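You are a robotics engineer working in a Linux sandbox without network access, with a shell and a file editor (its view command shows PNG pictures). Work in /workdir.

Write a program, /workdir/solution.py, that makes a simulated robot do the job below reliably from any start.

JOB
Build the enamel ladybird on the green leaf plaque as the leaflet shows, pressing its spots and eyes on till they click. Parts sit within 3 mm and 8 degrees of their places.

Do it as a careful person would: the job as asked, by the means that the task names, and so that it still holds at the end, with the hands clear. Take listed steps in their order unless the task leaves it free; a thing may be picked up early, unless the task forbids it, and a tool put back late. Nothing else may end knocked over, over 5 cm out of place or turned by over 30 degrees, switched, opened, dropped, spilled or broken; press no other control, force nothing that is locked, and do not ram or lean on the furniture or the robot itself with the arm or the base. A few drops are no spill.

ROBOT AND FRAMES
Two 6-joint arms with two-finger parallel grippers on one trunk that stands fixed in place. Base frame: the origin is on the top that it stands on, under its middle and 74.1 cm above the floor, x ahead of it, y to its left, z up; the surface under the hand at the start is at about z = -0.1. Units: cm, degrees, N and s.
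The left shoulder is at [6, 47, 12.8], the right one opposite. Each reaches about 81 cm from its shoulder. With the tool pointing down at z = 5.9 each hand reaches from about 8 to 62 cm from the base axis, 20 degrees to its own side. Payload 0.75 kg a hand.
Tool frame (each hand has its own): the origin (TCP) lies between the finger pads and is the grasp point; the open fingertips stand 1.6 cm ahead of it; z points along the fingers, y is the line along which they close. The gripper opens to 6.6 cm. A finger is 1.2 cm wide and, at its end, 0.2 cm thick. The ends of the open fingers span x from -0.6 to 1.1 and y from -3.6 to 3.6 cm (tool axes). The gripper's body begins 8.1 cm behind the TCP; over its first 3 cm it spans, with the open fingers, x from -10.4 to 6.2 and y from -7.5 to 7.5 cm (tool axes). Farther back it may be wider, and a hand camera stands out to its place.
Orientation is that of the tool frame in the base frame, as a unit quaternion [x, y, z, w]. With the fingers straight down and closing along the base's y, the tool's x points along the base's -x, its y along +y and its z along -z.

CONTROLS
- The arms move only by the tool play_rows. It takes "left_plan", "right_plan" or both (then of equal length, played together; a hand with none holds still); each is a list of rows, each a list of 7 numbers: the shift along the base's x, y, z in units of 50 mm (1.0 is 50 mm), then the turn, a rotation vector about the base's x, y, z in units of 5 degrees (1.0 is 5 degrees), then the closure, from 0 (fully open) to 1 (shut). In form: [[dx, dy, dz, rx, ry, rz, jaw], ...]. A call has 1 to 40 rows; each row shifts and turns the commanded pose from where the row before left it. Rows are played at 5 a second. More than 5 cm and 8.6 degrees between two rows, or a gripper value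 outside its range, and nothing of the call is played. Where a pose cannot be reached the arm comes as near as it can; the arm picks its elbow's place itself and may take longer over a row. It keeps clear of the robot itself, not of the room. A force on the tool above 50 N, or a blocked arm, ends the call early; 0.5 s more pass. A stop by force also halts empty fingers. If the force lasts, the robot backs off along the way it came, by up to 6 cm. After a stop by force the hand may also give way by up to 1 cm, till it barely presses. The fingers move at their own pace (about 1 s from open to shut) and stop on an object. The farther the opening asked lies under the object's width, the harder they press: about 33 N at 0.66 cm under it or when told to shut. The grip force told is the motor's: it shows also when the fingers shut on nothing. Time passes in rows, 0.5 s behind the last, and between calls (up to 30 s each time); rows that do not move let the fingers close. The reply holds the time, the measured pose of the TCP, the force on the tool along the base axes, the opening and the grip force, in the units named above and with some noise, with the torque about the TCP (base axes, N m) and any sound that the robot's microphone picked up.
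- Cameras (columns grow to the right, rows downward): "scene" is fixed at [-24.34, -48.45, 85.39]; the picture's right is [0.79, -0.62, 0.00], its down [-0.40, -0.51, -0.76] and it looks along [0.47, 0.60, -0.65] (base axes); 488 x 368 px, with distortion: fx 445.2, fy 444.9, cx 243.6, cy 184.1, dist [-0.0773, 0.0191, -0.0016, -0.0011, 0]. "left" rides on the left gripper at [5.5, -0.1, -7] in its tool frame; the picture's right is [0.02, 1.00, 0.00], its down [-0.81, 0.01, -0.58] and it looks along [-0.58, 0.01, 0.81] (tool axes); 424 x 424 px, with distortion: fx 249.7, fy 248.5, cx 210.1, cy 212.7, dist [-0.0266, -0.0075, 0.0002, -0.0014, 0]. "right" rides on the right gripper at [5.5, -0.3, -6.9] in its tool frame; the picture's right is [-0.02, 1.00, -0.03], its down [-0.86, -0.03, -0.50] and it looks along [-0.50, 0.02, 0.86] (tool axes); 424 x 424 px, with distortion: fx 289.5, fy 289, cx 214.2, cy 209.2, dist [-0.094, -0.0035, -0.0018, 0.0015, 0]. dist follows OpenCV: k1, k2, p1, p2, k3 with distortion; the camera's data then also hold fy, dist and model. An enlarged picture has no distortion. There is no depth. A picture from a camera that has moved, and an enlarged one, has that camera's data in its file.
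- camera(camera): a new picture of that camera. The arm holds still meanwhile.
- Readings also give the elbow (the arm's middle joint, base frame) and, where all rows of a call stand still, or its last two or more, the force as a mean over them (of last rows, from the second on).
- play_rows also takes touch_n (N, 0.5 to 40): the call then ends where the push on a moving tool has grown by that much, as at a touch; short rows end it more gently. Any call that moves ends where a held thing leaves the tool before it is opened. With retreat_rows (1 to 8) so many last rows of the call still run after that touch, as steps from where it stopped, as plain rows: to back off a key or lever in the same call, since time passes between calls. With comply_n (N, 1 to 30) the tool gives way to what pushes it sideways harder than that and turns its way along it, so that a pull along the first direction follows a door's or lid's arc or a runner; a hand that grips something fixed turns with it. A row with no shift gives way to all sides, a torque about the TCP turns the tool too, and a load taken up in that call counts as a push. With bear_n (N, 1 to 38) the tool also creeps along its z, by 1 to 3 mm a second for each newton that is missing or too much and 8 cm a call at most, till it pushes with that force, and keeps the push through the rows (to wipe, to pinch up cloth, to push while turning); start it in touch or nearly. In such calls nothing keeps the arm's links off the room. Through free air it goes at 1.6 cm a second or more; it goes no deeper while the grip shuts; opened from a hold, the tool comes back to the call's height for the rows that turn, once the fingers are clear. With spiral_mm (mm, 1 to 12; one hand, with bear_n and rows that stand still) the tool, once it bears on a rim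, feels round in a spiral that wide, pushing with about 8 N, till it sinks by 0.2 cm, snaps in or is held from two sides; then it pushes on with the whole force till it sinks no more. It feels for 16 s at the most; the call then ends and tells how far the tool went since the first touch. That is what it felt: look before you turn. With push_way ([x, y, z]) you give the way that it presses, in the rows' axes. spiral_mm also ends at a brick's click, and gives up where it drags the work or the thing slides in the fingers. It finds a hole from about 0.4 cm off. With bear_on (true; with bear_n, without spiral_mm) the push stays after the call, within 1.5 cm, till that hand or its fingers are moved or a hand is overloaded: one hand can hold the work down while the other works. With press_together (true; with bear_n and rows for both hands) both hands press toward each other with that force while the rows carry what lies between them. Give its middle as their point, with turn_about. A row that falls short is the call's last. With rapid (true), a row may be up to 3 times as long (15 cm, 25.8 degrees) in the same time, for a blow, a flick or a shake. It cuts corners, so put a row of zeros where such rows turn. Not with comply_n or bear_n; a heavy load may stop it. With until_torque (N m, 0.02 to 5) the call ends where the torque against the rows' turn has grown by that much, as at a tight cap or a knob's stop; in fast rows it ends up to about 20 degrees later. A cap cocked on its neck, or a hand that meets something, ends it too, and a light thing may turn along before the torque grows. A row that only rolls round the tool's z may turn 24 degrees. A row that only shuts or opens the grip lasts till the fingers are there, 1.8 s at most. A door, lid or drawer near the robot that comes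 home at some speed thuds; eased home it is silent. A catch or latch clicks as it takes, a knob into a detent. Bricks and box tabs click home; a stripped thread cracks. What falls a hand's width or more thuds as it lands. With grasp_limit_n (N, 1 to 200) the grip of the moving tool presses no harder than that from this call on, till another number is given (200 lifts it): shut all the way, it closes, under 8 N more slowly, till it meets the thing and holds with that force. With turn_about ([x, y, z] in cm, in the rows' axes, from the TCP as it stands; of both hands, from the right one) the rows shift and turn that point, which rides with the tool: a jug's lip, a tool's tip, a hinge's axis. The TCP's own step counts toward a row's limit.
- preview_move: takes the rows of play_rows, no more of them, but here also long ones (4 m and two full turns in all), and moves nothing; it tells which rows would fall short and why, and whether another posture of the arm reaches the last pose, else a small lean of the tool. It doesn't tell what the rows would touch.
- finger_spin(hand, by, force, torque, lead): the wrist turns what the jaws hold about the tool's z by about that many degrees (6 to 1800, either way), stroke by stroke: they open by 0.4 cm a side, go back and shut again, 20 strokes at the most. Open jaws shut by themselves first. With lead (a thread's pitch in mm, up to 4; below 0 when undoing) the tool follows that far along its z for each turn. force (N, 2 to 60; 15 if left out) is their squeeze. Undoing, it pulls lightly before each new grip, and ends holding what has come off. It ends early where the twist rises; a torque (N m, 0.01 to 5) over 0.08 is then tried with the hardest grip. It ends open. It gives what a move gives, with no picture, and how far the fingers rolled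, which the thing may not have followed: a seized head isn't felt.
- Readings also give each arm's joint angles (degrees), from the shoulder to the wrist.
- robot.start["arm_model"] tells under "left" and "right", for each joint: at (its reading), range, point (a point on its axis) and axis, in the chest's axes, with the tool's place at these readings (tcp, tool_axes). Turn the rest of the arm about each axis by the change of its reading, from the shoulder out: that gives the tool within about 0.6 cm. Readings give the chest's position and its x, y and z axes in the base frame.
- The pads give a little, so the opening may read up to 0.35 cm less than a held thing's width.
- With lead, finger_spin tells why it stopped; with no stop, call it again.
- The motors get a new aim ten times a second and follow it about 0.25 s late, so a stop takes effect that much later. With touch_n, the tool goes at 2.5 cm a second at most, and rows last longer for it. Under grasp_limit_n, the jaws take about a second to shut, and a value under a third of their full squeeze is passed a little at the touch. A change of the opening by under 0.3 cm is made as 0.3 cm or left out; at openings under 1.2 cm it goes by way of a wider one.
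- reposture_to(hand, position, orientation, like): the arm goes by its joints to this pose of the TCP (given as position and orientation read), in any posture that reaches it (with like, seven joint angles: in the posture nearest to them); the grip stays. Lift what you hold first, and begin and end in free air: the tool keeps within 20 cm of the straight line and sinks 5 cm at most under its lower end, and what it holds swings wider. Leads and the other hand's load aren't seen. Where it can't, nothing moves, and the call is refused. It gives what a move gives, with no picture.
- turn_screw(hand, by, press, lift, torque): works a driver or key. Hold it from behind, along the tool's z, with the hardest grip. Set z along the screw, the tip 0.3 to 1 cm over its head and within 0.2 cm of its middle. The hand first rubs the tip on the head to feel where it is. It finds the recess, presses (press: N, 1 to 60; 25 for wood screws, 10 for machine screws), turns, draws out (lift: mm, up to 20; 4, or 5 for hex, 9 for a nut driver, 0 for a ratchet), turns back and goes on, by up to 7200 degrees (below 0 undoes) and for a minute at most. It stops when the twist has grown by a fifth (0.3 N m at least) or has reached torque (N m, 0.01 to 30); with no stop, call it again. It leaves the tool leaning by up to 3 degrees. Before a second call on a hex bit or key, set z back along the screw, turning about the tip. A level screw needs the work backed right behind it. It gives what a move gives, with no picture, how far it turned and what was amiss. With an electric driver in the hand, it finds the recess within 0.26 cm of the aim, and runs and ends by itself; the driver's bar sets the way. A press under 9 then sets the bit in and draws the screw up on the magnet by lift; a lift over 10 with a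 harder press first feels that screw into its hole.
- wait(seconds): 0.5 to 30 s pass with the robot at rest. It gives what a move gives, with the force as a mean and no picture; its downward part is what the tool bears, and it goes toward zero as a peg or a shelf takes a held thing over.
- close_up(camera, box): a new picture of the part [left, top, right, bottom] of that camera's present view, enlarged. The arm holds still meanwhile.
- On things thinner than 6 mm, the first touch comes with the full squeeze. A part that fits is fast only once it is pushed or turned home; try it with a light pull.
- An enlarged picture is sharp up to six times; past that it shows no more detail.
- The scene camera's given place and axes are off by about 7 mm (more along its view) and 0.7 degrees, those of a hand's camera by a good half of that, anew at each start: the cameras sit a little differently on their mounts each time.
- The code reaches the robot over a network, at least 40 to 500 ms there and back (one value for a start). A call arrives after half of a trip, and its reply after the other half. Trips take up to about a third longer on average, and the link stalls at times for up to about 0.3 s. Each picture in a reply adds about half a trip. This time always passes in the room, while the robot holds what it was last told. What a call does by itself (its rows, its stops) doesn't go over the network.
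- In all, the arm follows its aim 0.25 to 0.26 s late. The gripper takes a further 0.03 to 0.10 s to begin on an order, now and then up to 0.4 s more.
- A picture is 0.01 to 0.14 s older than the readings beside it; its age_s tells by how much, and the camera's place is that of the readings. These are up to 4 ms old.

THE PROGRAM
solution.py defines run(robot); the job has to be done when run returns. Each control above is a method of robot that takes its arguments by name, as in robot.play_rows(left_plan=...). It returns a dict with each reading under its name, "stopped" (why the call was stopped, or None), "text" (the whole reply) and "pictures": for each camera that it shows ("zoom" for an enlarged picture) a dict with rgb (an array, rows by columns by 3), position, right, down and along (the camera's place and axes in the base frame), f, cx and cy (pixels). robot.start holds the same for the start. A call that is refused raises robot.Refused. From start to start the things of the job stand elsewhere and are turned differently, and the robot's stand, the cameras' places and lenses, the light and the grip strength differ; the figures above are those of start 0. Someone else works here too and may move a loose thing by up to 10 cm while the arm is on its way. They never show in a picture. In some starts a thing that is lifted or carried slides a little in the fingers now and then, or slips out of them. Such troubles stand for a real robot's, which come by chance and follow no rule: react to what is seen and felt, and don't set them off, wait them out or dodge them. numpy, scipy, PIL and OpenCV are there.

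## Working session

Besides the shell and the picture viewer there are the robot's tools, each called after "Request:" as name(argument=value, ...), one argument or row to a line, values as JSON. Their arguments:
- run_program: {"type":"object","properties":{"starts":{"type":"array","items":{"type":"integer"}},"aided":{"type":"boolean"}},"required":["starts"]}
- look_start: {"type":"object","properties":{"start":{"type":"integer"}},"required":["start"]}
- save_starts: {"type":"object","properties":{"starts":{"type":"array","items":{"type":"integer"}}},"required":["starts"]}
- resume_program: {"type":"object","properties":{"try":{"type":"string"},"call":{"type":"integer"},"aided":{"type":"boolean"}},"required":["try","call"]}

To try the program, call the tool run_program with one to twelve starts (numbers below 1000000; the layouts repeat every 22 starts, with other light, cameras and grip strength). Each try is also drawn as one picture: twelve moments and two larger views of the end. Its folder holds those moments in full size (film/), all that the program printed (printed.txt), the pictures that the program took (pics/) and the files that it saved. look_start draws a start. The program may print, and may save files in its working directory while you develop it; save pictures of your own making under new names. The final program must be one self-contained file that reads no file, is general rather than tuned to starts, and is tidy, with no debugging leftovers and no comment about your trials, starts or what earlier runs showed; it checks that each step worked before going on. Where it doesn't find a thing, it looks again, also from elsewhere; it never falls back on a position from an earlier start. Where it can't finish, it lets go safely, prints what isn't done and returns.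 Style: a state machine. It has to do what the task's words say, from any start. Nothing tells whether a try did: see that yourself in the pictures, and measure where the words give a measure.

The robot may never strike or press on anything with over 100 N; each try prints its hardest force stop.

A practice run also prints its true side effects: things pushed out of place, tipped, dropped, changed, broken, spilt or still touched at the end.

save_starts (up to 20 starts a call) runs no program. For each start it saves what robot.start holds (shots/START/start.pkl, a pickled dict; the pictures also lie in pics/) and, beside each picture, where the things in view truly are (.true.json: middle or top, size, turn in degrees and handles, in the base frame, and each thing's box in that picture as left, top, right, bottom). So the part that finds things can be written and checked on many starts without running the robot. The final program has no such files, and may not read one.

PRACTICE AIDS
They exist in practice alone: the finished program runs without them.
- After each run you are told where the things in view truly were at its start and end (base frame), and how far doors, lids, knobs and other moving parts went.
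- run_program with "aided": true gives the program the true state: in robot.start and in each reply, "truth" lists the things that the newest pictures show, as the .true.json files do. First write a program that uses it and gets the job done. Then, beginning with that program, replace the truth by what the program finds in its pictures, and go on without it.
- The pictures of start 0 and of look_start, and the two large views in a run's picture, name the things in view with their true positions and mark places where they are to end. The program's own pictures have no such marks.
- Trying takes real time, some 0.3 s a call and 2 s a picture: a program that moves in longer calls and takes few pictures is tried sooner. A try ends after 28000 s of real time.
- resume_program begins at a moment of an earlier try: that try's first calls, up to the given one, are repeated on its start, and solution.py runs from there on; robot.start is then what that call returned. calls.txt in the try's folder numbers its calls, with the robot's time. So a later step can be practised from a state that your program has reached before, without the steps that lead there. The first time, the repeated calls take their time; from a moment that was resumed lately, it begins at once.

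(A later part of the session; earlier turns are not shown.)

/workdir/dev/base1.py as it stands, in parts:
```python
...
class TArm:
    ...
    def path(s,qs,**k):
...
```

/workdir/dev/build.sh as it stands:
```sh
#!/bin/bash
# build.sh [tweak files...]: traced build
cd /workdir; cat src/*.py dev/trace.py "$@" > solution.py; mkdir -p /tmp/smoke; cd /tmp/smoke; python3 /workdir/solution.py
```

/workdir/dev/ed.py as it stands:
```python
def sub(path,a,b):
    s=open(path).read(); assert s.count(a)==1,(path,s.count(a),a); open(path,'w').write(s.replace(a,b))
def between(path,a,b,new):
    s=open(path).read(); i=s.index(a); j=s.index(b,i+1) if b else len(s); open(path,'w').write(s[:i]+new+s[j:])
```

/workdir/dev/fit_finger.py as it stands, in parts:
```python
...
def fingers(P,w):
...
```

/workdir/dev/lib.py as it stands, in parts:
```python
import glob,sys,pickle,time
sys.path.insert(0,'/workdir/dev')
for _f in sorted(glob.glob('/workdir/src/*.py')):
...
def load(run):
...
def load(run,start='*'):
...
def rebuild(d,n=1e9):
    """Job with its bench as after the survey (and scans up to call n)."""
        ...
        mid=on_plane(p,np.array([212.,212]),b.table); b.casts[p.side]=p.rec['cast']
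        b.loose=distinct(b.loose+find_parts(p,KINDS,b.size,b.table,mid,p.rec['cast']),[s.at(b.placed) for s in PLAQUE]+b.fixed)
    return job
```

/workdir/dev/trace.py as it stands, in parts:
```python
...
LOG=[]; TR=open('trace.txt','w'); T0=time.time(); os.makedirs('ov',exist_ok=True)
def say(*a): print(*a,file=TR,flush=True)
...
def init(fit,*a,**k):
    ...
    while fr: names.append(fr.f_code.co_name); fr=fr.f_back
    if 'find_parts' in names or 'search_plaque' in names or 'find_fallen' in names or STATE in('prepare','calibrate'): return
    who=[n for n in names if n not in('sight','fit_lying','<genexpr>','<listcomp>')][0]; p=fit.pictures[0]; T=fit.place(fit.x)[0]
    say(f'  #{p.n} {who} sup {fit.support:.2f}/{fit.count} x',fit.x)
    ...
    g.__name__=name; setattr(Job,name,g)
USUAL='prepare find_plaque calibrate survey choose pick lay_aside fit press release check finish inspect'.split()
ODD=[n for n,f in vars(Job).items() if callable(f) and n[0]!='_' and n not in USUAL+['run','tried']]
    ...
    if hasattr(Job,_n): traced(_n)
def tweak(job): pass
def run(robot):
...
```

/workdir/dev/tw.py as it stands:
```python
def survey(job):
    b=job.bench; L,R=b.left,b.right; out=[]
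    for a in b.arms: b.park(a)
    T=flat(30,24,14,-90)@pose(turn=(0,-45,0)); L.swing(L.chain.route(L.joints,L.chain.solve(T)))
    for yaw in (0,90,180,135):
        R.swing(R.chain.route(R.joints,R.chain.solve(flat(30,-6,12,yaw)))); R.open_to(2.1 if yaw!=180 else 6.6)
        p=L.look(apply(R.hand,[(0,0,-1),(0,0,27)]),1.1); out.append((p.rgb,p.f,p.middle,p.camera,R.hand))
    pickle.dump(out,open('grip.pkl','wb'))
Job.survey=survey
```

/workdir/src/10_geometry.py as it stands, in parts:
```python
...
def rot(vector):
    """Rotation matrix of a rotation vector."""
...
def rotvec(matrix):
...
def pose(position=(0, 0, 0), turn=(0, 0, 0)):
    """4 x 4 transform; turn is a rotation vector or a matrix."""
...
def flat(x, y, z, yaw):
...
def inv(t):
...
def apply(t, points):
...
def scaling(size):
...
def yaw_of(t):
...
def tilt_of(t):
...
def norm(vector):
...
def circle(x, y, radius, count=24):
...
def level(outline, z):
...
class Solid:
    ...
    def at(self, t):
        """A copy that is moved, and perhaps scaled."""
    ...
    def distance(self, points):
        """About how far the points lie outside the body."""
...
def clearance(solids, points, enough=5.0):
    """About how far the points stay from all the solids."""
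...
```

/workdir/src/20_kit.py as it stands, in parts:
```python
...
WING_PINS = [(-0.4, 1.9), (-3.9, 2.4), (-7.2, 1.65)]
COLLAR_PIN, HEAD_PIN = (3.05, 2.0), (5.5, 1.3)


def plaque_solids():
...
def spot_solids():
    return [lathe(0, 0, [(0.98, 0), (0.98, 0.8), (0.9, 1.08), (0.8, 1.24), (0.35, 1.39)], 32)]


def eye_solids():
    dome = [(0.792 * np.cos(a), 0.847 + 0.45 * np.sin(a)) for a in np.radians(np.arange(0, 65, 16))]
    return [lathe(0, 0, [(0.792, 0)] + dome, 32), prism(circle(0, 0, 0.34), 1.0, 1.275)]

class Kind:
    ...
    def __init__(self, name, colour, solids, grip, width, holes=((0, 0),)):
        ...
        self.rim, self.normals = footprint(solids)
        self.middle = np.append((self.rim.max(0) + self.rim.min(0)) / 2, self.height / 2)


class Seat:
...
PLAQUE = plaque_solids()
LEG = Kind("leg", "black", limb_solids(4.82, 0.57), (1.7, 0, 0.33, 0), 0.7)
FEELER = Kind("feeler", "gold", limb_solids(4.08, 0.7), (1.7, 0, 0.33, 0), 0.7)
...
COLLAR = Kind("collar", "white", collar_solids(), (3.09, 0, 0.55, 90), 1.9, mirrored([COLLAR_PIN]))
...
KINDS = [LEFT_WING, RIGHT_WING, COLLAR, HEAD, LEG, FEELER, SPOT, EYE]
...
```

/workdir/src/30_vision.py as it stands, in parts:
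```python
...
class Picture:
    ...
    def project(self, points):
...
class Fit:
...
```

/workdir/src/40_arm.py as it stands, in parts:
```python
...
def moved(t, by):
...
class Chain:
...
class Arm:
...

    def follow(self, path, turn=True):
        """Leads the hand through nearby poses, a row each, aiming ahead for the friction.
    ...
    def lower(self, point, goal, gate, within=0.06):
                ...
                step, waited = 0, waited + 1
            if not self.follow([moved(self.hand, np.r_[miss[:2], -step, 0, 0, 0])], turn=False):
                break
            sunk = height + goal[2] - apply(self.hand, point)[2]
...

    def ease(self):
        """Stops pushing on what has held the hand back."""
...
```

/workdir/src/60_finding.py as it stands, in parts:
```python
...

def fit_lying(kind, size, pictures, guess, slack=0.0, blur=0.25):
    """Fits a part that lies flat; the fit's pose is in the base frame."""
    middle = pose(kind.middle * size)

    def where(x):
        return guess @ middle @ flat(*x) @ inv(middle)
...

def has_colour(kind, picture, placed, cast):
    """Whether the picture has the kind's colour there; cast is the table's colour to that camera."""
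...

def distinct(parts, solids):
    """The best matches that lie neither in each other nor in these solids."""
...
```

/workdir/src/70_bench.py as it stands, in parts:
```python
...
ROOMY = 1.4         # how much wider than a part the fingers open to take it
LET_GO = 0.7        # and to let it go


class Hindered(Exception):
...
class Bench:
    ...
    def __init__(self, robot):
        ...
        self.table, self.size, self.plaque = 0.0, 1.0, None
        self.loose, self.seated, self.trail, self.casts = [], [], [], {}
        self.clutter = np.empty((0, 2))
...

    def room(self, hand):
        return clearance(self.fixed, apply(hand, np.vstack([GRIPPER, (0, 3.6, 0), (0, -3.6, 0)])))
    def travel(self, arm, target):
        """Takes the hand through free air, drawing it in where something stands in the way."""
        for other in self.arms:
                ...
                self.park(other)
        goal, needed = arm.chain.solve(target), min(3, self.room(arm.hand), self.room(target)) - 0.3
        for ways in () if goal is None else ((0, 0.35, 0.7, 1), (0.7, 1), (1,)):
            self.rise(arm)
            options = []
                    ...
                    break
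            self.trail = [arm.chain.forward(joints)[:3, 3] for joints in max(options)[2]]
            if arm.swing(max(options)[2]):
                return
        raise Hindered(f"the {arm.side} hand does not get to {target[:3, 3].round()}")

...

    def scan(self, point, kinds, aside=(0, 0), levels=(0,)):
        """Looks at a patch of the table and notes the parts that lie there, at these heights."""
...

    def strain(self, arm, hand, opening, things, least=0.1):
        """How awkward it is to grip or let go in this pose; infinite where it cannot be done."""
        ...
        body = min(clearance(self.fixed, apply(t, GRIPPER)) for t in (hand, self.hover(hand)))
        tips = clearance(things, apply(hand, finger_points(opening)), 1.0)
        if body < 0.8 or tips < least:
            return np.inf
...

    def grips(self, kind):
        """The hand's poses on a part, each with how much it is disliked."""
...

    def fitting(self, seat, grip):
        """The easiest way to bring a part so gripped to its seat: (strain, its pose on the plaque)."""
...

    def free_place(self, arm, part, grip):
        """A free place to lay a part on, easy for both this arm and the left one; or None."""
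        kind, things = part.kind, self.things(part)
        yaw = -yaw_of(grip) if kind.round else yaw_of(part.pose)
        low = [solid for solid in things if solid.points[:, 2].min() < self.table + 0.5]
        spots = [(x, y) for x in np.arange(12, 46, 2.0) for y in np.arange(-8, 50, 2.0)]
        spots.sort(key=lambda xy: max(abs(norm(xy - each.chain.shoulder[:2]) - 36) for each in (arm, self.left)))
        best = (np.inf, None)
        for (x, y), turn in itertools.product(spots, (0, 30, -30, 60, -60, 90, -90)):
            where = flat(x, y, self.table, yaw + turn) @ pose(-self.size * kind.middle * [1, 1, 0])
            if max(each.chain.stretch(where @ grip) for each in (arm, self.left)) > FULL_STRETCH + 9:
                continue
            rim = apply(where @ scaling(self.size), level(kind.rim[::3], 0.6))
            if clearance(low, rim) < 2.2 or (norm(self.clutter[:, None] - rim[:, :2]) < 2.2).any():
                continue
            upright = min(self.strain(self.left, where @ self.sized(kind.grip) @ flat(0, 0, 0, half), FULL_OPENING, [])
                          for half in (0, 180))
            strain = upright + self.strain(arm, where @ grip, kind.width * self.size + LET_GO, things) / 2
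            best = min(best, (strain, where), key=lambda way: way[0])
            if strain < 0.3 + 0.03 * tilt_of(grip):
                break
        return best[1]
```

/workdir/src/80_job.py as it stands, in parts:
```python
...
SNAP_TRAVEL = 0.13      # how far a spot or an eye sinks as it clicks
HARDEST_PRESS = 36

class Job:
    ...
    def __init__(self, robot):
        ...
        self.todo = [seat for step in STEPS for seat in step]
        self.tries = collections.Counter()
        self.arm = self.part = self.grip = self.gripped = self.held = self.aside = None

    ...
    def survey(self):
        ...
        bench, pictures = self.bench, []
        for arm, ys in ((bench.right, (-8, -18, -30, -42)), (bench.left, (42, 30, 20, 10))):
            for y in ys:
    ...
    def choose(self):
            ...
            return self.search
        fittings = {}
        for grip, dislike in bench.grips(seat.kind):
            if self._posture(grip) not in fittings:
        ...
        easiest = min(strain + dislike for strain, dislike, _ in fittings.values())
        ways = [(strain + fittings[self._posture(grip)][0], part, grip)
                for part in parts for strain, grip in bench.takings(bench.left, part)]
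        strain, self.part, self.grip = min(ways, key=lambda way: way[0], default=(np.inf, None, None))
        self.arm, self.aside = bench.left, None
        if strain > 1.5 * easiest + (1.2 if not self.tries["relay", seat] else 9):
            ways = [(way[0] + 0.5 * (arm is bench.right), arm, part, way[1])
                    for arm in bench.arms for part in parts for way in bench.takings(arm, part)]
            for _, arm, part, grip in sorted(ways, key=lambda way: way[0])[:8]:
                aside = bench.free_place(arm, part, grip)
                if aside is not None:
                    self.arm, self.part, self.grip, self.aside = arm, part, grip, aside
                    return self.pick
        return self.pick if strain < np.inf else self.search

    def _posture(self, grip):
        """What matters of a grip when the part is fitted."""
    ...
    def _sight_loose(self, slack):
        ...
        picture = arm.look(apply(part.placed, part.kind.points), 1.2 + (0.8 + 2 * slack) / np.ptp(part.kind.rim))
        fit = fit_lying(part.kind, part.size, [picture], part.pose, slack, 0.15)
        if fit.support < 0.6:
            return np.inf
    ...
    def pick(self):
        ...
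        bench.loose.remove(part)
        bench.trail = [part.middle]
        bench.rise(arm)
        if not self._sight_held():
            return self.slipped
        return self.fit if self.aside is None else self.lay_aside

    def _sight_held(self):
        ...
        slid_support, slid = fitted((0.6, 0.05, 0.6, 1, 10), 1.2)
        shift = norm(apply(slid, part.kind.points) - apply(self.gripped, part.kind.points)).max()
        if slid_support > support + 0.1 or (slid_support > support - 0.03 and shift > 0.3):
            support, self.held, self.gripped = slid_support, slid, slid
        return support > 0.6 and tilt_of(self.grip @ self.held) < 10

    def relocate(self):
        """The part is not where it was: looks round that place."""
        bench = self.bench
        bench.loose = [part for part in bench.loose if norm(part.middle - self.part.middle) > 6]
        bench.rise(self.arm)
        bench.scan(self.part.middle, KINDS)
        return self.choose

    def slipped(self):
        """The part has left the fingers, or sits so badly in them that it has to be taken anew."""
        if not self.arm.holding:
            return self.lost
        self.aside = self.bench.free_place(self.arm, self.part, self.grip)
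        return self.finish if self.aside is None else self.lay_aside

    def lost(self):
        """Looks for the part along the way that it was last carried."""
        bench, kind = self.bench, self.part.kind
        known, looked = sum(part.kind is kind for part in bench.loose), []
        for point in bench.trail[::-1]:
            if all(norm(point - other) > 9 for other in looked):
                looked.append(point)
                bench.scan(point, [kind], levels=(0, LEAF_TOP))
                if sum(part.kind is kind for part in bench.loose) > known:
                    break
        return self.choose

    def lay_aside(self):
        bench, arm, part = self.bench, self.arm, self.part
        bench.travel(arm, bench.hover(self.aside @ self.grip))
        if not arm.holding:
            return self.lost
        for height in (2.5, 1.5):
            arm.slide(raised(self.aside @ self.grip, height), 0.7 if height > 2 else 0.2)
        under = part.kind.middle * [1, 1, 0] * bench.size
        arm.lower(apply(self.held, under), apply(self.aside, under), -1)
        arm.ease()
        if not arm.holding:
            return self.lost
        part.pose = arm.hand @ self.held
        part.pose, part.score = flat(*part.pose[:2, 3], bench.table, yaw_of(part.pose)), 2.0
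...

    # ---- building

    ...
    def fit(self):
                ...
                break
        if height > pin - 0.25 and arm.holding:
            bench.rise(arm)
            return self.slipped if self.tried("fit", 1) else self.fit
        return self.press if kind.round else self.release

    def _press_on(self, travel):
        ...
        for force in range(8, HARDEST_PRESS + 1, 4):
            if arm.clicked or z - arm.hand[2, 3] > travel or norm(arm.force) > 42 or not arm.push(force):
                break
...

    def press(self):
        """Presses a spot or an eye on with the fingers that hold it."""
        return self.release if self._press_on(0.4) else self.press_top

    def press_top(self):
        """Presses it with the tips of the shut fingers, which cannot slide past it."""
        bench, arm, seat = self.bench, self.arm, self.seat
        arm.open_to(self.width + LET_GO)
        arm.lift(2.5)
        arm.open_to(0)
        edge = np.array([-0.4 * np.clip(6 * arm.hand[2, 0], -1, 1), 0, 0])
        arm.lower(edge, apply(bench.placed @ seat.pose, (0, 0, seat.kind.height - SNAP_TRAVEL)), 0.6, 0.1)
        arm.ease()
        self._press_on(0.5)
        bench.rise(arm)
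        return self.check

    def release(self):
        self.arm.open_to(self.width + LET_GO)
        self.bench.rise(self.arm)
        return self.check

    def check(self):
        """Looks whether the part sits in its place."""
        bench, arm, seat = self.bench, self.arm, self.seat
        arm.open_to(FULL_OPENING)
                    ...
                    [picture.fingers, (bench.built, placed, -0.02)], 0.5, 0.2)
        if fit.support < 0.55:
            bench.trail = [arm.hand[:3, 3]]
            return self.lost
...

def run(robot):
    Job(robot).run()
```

View /workdir/view/m.png

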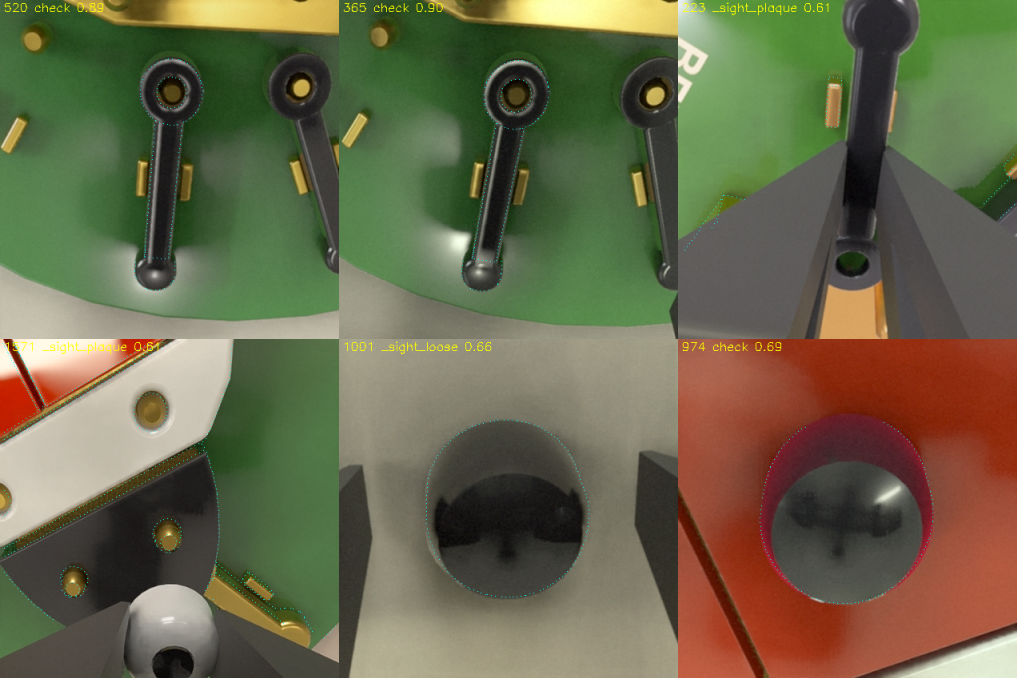

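```bash
cd /workdir && python3 - <<'E'
import sys; sys.path.insert(0,'dev')
from ed import *
p='src/20_kit.py'
sub(p,'''(0.35, 1.39)], 32)]''','''(0.35, 1.39)], 32, SOCKET)]''')
sub(p,'''[(0.792, 0)] + dome, 32)''','''[(0.792, 0)] + dome, 32, SOCKET)''')
sub(p,'''COLLAR_PIN, HEAD_PIN = (3.05, 2.0), (5.5, 1.3)
''','''COLLAR_PIN, HEAD_PIN = (3.05, 2.0), (5.5, 1.3)
SOCKET = [level(circle(0, 0, 0.35), 0)]
''')
sub(p,'''self.height / 2)
''','''self.height / 2)
        self.radius = norm(self.points - self.middle).max()
''')

p='src/40_arm.py'
sub(p,'''            if not self.follow([moved(self.hand, np.r_[miss[:2], -step, 0, 0, 0])], turn=False):
''','''            sideways = miss[:2] * (0.3 if stalled > 1 and height < gate else 1)
            if not self.follow([moved(self.hand, np.r_[sideways, -step, 0, 0, 0])], turn=False):
''')
sub(p,'''    def ease(self):''','''    def set_down(self, height):
        """Lowers the hand by about this height, or till something bears it; tells how much was left."""
        z, stalled, self.excess = self.hand[2, 3] - height, 0, np.zeros(6)
        while height > 0.05 and stalled < 5 and self.follow([raised(self.hand, -np.clip(height / 2, 0.1, 0.4))], False):
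            stalled += self.hand[2, 3] - z > height - 0.03
            height = self.hand[2, 3] - z
        self.ease()
        return height

    def ease(self):''')

p='src/60_finding.py'
between(p,'def fit_lying(','def has_colour(','''def fit_part(kind, size, pictures, guess, things=(), fallen=False, slack=0.0, blur=0.25):
    """Fits a part among things that may hide it; its height and tilt too, if it has fallen on them."""
    spread = np.array((1, 1, 1, 20, 20, 20) if fallen else
                      (1, 1, 0.03, 0, 0, 0 if kind.round and tilt_of(guess) < 20 else 10))
    freedoms, middle = np.eye(6)[spread > 0], pose(kind.middle * size)
    views = [inv(picture.camera) for picture in pictures]
    near = [solid for solid in things if solid.distance((guess @ middle)[None, :3, 3])[0] < kind.radius + 2]

    def where(x):
        return moved(guess @ middle, x @ freedoms) @ inv(middle)

    fit = Fit(kind.solids, pictures, lambda x: views @ where(x) @ scaling(size), spread[spread > 0],
              [[picture.fingers] + [(near, view, -0.1)] * bool(near) for picture, view in zip(pictures, views)],
              slack, blur)
    fit.pose = where(fit.x)
    return fit


def turned(kind, size, where, turn):
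    """A part's pose, turned about its middle and its own axes."""
    return where @ pose(kind.middle * size, turn) @ pose(-kind.middle * size)


''')
sub(p,'''                middle = pose(kind.middle * size)
                fit = max((fit_lying(kind, size, [picture], guess @ middle @ flat(0, 0, 0, half) @ inv(middle))
''','''                fit = max((fit_part(kind, size, [picture], turned(kind, size, guess, (0, 0, half)))
''')
between(p,'def distinct(',None,'''def distinct(parts):
    """The best matches that do not lie in each other."""
    kept = []
    for part in sorted(parts, key=lambda part: 0.2 * part.kind.round - part.score):
        near = [other for other in kept if norm(other.middle - part.middle) < other.kind.radius + part.kind.radius]
        if not any(part.overlaps(other.solids) or other.overlaps(part.solids) for other in near):
            kept.append(part)
    return kept


def suspects(picture, kind, size, table, middle, cast, known):
    """Rough matches, at any height, that might be a fallen part and are none of the known ones."""
    matches = [match for height in (0, 1.4, 2.8)
               for match in PlanView(picture, table + height, middle, 14).matches(kind, size, 0.3)[:30]]
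    back, found = inv(picture.camera), []
    for score, guess in sorted(matches, key=lambda match: -match[0]):
        part = Part(kind, guess, size, score)
        ray = apply(back, part.middle)
        if all(norm(np.cross(apply(back, other.middle), ray)) > 0.9 * norm(ray) for other in known + found) \\
                and has_colour(kind, picture, back @ part.placed, cast):
            found.append(part)
    return found


def fit_fallen(suspect, eye, pictures, table, things):
    """Fits a part that may lie anyhow, somewhere on the line from the eye through the suspect."""
    kind, size, ray = suspect.kind, suspect.size, suspect.middle - eye

    def best(guesses, blur):
        return max((fit_part(kind, size, pictures, guess, things, True, blur=blur) for guess in guesses),
                   key=lambda fit: fit.support * min(fit.count, 150))

    fit = best([pose(ray / ray[2] * (table + height - suspect.pose[2, 3])) @ suspect.pose
                for height in (0, 0.9, 1.7, 2.5, 3.3, 4.2)], 0.5)
    if kind.round:
        turns = [np.eye(3), rot((0, 180, 0))] + [rot((0, 0, yaw)) @ rot((0, 90, 0)) for yaw in range(0, 360, 45)]
    else:
        turns = [rot((0, 0, yaw)) @ rot((roll, 0, 0)) for yaw in (0, 180) for roll in (0, 25, -25, 80, -80)]
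    fit = best([turned(kind, size, fit.pose, turn) for turn in turns], 0.3)
    fit = best([fit.pose], 0.15)
    return Part(kind, fit.pose, size, 1 + fit.support)
''')

p='src/70_bench.py'
sub(p,'''self.loose, self.seated, self.trail, self.casts = [], [], [], {}''','''self.loose, self.seated, self.casts = [], [], {}''')
sub(p,'''            self.trail = [arm.chain.forward(joints)[:3, 3] for joints in max(options)[2]]
            if arm.swing(max(options)[2]):
                return
''','''            if arm.swing(max(options)[2]) or (holding and arm.has_lost()):
                return
''')
sub(p,'''        goal, needed = arm.chain.solve(target), min(3, self.room(arm.hand), self.room(target)) - 0.3
''','''        goal, needed = arm.chain.solve(target), min(3, self.room(arm.hand), self.room(target)) - 0.3
        holding = arm.holding
''')
sub(p,'''through free air, drawing it in where something stands in the way."""''','''through free air, drawn in where something is in the way; it stops if it loses a part."""''')
between(p,'    def scan(','    def strain(','''    def scan(self, point, kinds, aside=(0, 0)):
        """Looks at a patch of the table and notes the parts that lie flat on it."""
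        picture = self.view(np.append(point[:2], self.table), 36, 13.5, aside)
        if picture:
            leaf = [PLAQUE[0].at(self.placed)]
            found = find_parts(picture, kinds, self.size, self.table, point, self.casts[picture.side])
            self.loose = distinct(self.loose + [part for part in found if not part.overlaps(leaf)
                                                and clearance(self.fixed, part.middle[None]) > 0])

    def find_fallen(self, point, kind, aside=(0, 0)):
        """Looks round a point for a part not yet noted, which may lie anyhow and on anything."""
        picture = self.view(np.append(point[:2], self.table + 1), 32, 11, aside)
        known = self.loose + [Part(kind, self.plaque @ self.sized(seat.pose), self.size, 2)
                              for seat in self.seated if seat.kind is kind]
        for suspect in suspects(picture, kind, self.size, self.table, point,
                                self.casts[picture.side], known)[:3] if picture else ():
            views = [self.view(suspect.middle, 24, kind.radius + 1.8, side) for side in circle(0, 0, 13, 3)]
            part = fit_fallen(suspect, picture.camera[:3, 3], [view for view in views if view] or [picture],
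                              self.table, self.things())
            if part.score > 1.6 and all(norm(part.middle - other.middle) > 0.6 for other in known):
                return part
        return None

''')
sub(p,'''        tips = clearance(things, apply(hand, finger_points(opening)), 1.0)
        if body < 0.8 or tips < least:''','''        fingers = apply(hand, finger_points(opening))
        tips = clearance(things, fingers, 1.0)
        if tilt_of(hand) > 25:
            body = min(body, clearance(things, apply(hand, GRIPPER)), apply(hand, GRIPPER)[:, 2].min() - self.table)
        if body < 0.8 or tips < least or fingers[:, 2].min() < self.table:''')
between(p,'    def grips(','    def fitting(','''    def grip(self, kind, turn, lean, along=0.0):
        """The hand's pose on a part, turned and leaning about the middle of its pads."""
        lift = 0.25 + 0.004 * abs(lean) if abs(lean) < 45 else 0.2
        return self.sized(kind.grip) @ flat(along, 0, lift, turn) @ pose(turn=(0, lean, 0)) @ pose((0, 0, -0.25))

    def grips(self, kind):
        """The grips with which a part can be fitted, each with how much it is disliked."""
        return [(self.grip(kind, turn, lean), 1.0 * (kind in (LEG, FEELER) and turn > 0))
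                for turn in range(0, 360, 30 if kind.round else 180) for lean in (0, 12, -12, 24, -24)]

    def rough_grips(self, part):
        """Further grips, good enough to fetch a part from an awkward place or to turn it up again."""
        kind = part.kind
        if kind.round and tilt_of(part.pose) > 30:
            up = np.degrees(np.arctan2(part.pose[2, 1], part.pose[2, 0]))
            return [(self.grip(kind, up + half, way * (tilt_of(part.pose) - gain)), (STEEPEST - gain) / 6)
                    for half, way in ((0, 1), (180, -1)) for gain in (STEEPEST, 24, 10, -10)]
        return [(self.grip(kind, turn, lean, along), 2 + abs(along))
                for turn in range(0, 360, 30 if kind.round else 180) for lean in (0, 18, -18, STEEPEST, -STEEPEST)
                for along in {LEG: (0, 0.8, 1.6), FEELER: (0, 0.9), COLLAR: (0, 1.5, -1.5)}.get(kind, (0,))]

    def takings(self, arm, part, grips):
        """The ways for an arm to take a loose part: (strain, grip), the easiest first."""
        things, opening = self.things(part), min(part.kind.width * self.size + ROOMY, FULL_OPENING)
        ways = [(dislike + self.strain(arm, part.pose @ grip, opening, things), grip) for grip, dislike in grips]
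        return sorted((way for way in ways if way[0] < np.inf), key=lambda way: way[0])

''')
between(p,'    def free_place(',None,'''    def free_place(self, arm, part, grip):
        """The hand's pose for laying a part down on a free place, easy for the left arm too; or None.

        A part that is held the wrong way up is turned as far toward upright as the hand can lean.
        """
        kind, things = part.kind, self.things(part)
        lean = np.degrees(np.arctan2(-grip[2, 0], grip[2, 2]))
        lying = pose(turn=grip[:3, 1] * (np.clip(lean, -STEEPEST, STEEPEST) - lean)) @ pose(-self.size * kind.middle)
        lying = raised(lying, self.table - apply(lying, self.size * kind.points)[:, 2].min())
        yaw = -yaw_of(lying @ grip) if kind.round else yaw_of(part.pose)
        low = [solid for solid in things if solid.points[:, 2].min() < self.table + 0.5]
        spots = sorted(itertools.product(np.arange(12, 46, 2.0), np.arange(-8, 50, 2.0)),
                       key=lambda xy: max(abs(norm(xy - each.chain.shoulder[:2]) - 36) for each in (arm, self.left)))
        best = (np.inf, None)
        for (x, y), turn in itertools.product(spots, (0, 30, -30, 60, -60, 90, -90)):
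            where = flat(x, y, 0, yaw + turn) @ lying
            if max(each.chain.stretch(where @ grip) for each in (arm, self.left)) > FULL_STRETCH + 9:
                continue
            upright = flat(x, y, self.table, yaw + turn) @ pose(-self.size * kind.middle * [1, 1, 0])
            rim = apply(upright @ scaling(self.size), level(kind.rim[::3], 0.6))
            if clearance(low, rim) < 2.2 or (norm(self.clutter[:, None] - rim[:, :2]) < 3).any():
                continue
            strain = min(self.strain(self.left, upright @ self.grip(kind, half, 0), FULL_OPENING, []) for half in (0, 180))
            strain += self.strain(arm, where @ grip, kind.width * self.size + LET_GO, things) / 2
            best = min(best, (strain, where @ grip), key=lambda way: way[0])
            if strain < 0.3 + 0.03 * tilt_of(where @ grip):
                break
        return best[1]
''')
sub(p,'''LET_GO = 0.7        # and to let it go
''','''LET_GO = 0.7        # and to let it go
STEEPEST = 36       # lean of a hand at the table
''')
p='src/40_arm.py'
sub(p,'''    def follow(self''','''    def has_lost(self):
        """Whether the fingers, given time to shut, hold nothing."""
        self.open_to(0)
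        return not self.holding

    def follow(self''')

p='src/80_job.py'
sub(p,'HARDEST_PRESS = 36','HARDEST_PRESS = 44')
sub(p,'norm(arm.force) > 42','norm(arm.force) > 44')
sub(p,'(-8, -18, -30, -42)','(-8, -18, -30, -42, -52)')
between(p,'        ways = [(strain + fittings','    def _posture','''        ways = [(strain + fittings[self._posture(grip)][0], part, grip)
                for part in parts for strain, grip in bench.takings(bench.left, part, grips)]
        strain, self.part, self.grip = min(ways, key=lambda way: way[0], default=(np.inf, None, None))
        self.arm, self.aside = bench.left, None
        if strain > 1.5 * easiest + (1.2 if not self.tries["relay", seat] else 9):
            ways = [(way[0] + 0.5 * (arm is bench.right), arm, part, way[1]) for arm in bench.arms for part in parts
                    for way in bench.takings(arm, part, grips) or bench.takings(arm, part, bench.rough_grips(part))]
            for _, arm, part, grip in sorted(ways, key=lambda way: way[0])[:8]:
                aside = bench.free_place(arm, part, grip)
                if aside is not None:
                    self.arm, self.part, self.grip, self.aside = arm, part, grip, aside
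                    return self.pick
        return self.pick if strain < np.inf else self.search

''')
sub(p,'''        fittings = {}
        for grip, dislike in bench.grips(seat.kind):''','''        grips, fittings = bench.grips(seat.kind), {}
        for grip, dislike in grips:''')
sub(p,'''fit_lying(part.kind, part.size, [picture], part.pose, slack, 0.15)
        if fit.support < 0.6:''','''fit_part(part.kind, part.size, [picture], part.pose, self.bench.things(part), slack=slack, blur=0.15)
        if fit.support < 0.5:''')
sub(p,'''        bench.trail = [part.middle]
        bench.rise(arm)
        if not self._sight_held():
            return self.slipped
''','''        bench.rise(arm)
        if not arm.holding:
            return self.lost
''')
sub(p,'''        shift = norm(apply(slid, part.kind.points) - apply(self.gripped, part.kind.points)).max()
        if slid_support > support + 0.1 or (slid_support > support - 0.03 and shift > 0.3):
''','''        if slid_support > support + 0.1:
''')
sub(p,'return support > 0.6 and','return support > 0.5 and')
between(p,'    def relocate(','    # ---- building','''    def relocate(self):
        """The part is not as it was thought to lie: looks round that place."""
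        bench, part = self.bench, self.part
        known = bench.count(part.kind)
        bench.loose = [other for other in bench.loose if norm(other.middle - part.middle) > 6]
        bench.rise(self.arm)
        bench.scan(part.middle, KINDS)
        return self.choose if bench.count(part.kind) >= known else self.find_fallen

    def slipped(self):
        """The part has left the fingers, or sits so badly in them that it has to be taken anew."""
        if self.arm.has_lost():
            return self.lost
        self.aside = self.bench.free_place(self.arm, self.part, self.grip)
        return self.finish if self.aside is None else self.lay_aside

    def lost(self):
        """The part has left the fingers about here."""
        self.part.pose = self.arm.hand @ self.held
        self.bench.rise(self.arm)
        return self.find_fallen

    def find_fallen(self):
        """Looks for the part, lying anyhow, in widening rings round where it was last."""
        bench, kind, middle = self.bench, self.part.kind, self.part.middle[:2]
        for shift, aside in [((0, 0), (0, 0)), ((0, 0), (-9, 9)), *((shift, (0, 0)) for shift in circle(0, 0, 13, 6))]:
            part = bench.find_fallen(middle + shift, kind, aside)
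            if part:
                self.part = part
                if bench.misfit(self.seat, part.pose) < 0.3:
                    return self.press_top if kind.round and not self.arm.clicked else self.tick_off
                bench.loose.append(part)
                break
        return self.choose

    def lay_aside(self):
        bench, arm, part = self.bench, self.arm, self.part
        bench.travel(arm, bench.hover(self.aside))
        for height in (2.5, 1.5):
            if arm.holding:
                arm.slide(raised(self.aside, height), 0.7 if height > 2 else 0.2)
        if not arm.holding:
            return self.lost
        height = arm.set_down(apply(arm.hand @ self.held, bench.size * part.kind.points)[:, 2].min() - bench.table)
        part.pose = arm.hand @ self.held
        if not arm.holding or (height > 0.6 and not self.tried("clutter", 2)):
            bench.clutter = np.vstack([bench.clutter, part.middle[:2]])
            bench.rise(arm)
            return self.slipped
        arm.open_to(self.width + ROOMY)
        bench.rise(arm)
        self.tries["relay", self.seat] += 1
        if tilt_of(part.pose) > 12:
            return self.find_fallen
        part.pose, part.score = flat(*part.pose[:2, 3], bench.table, yaw_of(part.pose)), 2.0
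        bench.loose.append(part)
        return self.choose

''')
sub(p,'''        if height > pin - 0.25 and arm.holding:
            bench.rise(arm)
            return self.slipped if self.tried("fit", 1) else self.fit
''','''        if height > pin - 0.25 or not arm.holding:
            bench.rise(arm)
            return self.fit if arm.holding and not self.tried("fit", 1) else self.slipped
''')
between(p,'    def press(self)','    def release(','''    def press(self):
        """Presses a spot or an eye on with the fingers that hold it."""
        self._press_on(0.4)
        return self.release

    def press_top(self):
        """Presses it again with the tips of the shut fingers, which cannot slide past it."""
        bench, arm, seat = self.bench, self.arm, self.seat
        if self.tried("press", 3):
            self.doubts.append(f"no click was heard from a {seat.kind.name}")
            return self.tick_off
        hand = bench.plaque @ bench.fitting(seat, self.grip)[1] @ self.grip
        edge = np.array([-0.4 * np.clip(6 * hand[2, 0], -1, 1), 0, 0])
        top = apply(bench.placed @ seat.pose, (0, 0, seat.kind.height))
        hand = pose(top, hand[:3, :3]) @ pose(-edge)
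        bench.travel(arm, bench.hover(hand))
        arm.open_to(0)
        arm.slide(raised(hand, 1.5), 0.3)
        arm.lower(edge, top, 0.6, 0.1)
        arm.ease()
        self._press_on(0.5)
        bench.rise(arm)
        return self.check

''')
between(p,'        if fit.support < 0.55:\n            bench.trail','def run(robot)','''        self.part.pose = bench.plaque @ bench.sized(seat.pose)
        seen = picture.camera @ fit.placed @ scaling(1 / bench.size)
        sunk = min(apply(inv(self.part.pose) @ seen, seat.kind.middle)[2] - seat.kind.middle[2], 0)
        if fit.support < 0.55 or bench.misfit(seat, raised(seen, -sunk)) > 0.27:
            return self.find_fallen
        return self.press_top if seat.kind.round and not arm.clicked else self.tick_off

    def tick_off(self):
        self.bench.seated.append(self.todo.pop(0))
        return self.choose

    def finish(self):
        for arm in self.bench.arms:
            self.bench.park(arm)
        if self.todo or self.doubts:
            print("Not done:", ", ".join(self.doubts + [seat.kind.name for seat in self.todo]))


''')
sub(p,'''        self.tries = collections.Counter()
''','''        self.tries, self.doubts = collections.Counter(), []
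''')
sub('src/70_bench.py','''    def room(self, hand):''','''    def count(self, kind):
        return sum(part.kind is kind for part in self.loose)

    def misfit(self, seat, where):
        """How far a part in this pose is from its seat; eight degrees count as 0.3 cm."""
        kind, off = seat.kind, inv(self.plaque @ self.sized(seat.pose)) @ where
        angle = tilt_of(off) / 2 if kind.round else norm(rotvec(off[:3, :3]))
        return max(norm(apply(off, self.size * kind.middle) - self.size * kind.middle), 0.3 * angle / 8)

    def room(self, hand):''')
p='dev/trace.py'
sub(p,"'find_fallen' in names","'fit_fallen' in names")
sub(p,"'fit_lying'","'fit_part'")
sub(p,"check finish inspect","check finish inspect tick_off")
sub(p,"def tweak(job): pass","""_ff=fit_fallen
def fit_fallen(suspect,eye,pictures,table,things):
    t=time.time(); r=_ff(suspect,eye,pictures,table,things); T=[(t['centre'],t['tilt']) for t in JOB.robot.last.get('truth') or [] if r.kind.name in t['name'] and norm(t['centre']-r.middle)<3]
    say(f'  #{pictures[0].n} fallen {suspect.score:.2f} {r.score:.2f}',r.middle,f'tilt {tilt_of(r.pose):.0f} truth',T,f'{time.time()-t:.0f}s')
    LOG[-1]['fallen']=dict(kind=r.kind.name,suspect=suspect.pose,eye=eye,ns=[p.n for p in pictures],result=r.pose,score=r.score,truth=T); ims=[]
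    for p in pictures:
        im=(255*(p.rgb[:,:,::-1]/255.)**.75).astype(np.uint8).copy(); W=inv(p.camera)@r.placed
        for u in np.round(p.project(apply(W,outline_samples(r.kind.solids,W,p,(),4)[0]))).astype(int): im[u[1],u[0]]=(255,255,0)
        cv2.putText(im,f'{p.n} {r.score:.2f}',(4,14),0,0.5,(0,255,255),1); ims.append(im)
    cv2.imwrite(f'ov/{pictures[0].n:04d}fallen.png',np.hstack(ims))
    return r
def tweak(job): pass""")
E
dev/build.sh; cat > dev/t5.py <<'E'
from lib import *
for st,xy in ((100,(55.4,37.9)),(104,(57.7,39)),(106,(58.6,35.2)),(103,(16.6,36.9))):
    d=load(15,st); job=rebuild(d); b=job.bench
    for q in b.loose:
        if q.score<1.6: continue
        w=min([(w[0],a.side,round(yaw_of(q.pose@w[1])),round(tilt_of(w[1]))) for a in b.arms for w in b.takings(a,q,b.grips(q.kind)+b.rough_grips(q))],default=(99,))
        if w[0]>1: print(st,q.kind.name,q.middle.round(0),w)
E
python3 - <<'E'
import sys; sys.path.insert(0,'/workdir/dev')
from ed import *
sub('/workdir/dev/lib.py',"distinct(b.loose+find_parts(p,KINDS,b.size,b.table,mid,p.rec['cast']),[s.at(b.placed) for s in PLAQUE]+b.fixed)","distinct(b.loose+[q for q in find_parts(p,KINDS,b.size,b.table,mid,p.rec['cast']) if not q.overlaps([PLAQUE[0].at(b.placed)]) and clearance(b.fixed,q.middle[None])>0])")
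E
python3 dev/t5.py | sed 's/np.float64//g'
```

```text
100 leg [55. 38. -0.] ((3.597481030362837), 'left', 16, 24)
100 spot [ 55. -15.  -0.] ((1.4400000000000002), 'right', -120, 24)
100 eye [19. 45. -0.] ((1.4409586837770794), 'left', -30, 24)
104 spot [51. -9.  0.] ((3.09295518644442), 'right', 30, 24)
104 leg [58. 38. -0.] ((3.266736975763222), 'left', 2, 24)
106 leg [58. 35. -0.] ((6.294539529288567), 'left', -156, 36)
106 spot [ 60. -14.  -0.] ((5.141831502531341), 'right', 60, 36)
106 eye [19. 41. -0.] ((1.0077782479449122), 'left', -60, 12)
103 spot [16. 37.  0.] ((1.4400000000000002), 'left', -30, 24)
```

```bash
cd /workdir && cat > dev/tw_drop.py <<'E'
def tweak(job):
    seed=int(abs(job.robot.start['left_position'][0])*100+abs(job.robot.start['left_force'][0])*10); rng=np.random.default_rng(seed); done=set(); fit=Job.fit
    if seed%DROP_EVERY: return
    print('DROPS',end=' ')
    def dropping(job):
        if job.seat in done or rng.random()>(.6 if job.seat.kind is LEG else .8): done.add(job.seat); return fit(job)
        done.add(job.seat); b=job.bench; H=b.hover(b.plaque@b.fitting(job.seat,job.grip)[1]@job.grip); G=pose((*rng.uniform(-4,4,2),0))@H
        b.travel(job.arm,G if job.arm.chain.solve(G) is not None and b.room(G)>1 else H); say('DROP'); job.arm.open_to(job.width+1); job.arm.open_to(0)
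        return job.slipped
    Job.fit=dropping
E
echo "DROP_EVERY=3" > dev/tw.py; dev/build.sh dev/tw_drop.py dev/tw.py
```

```text
(no output)
```

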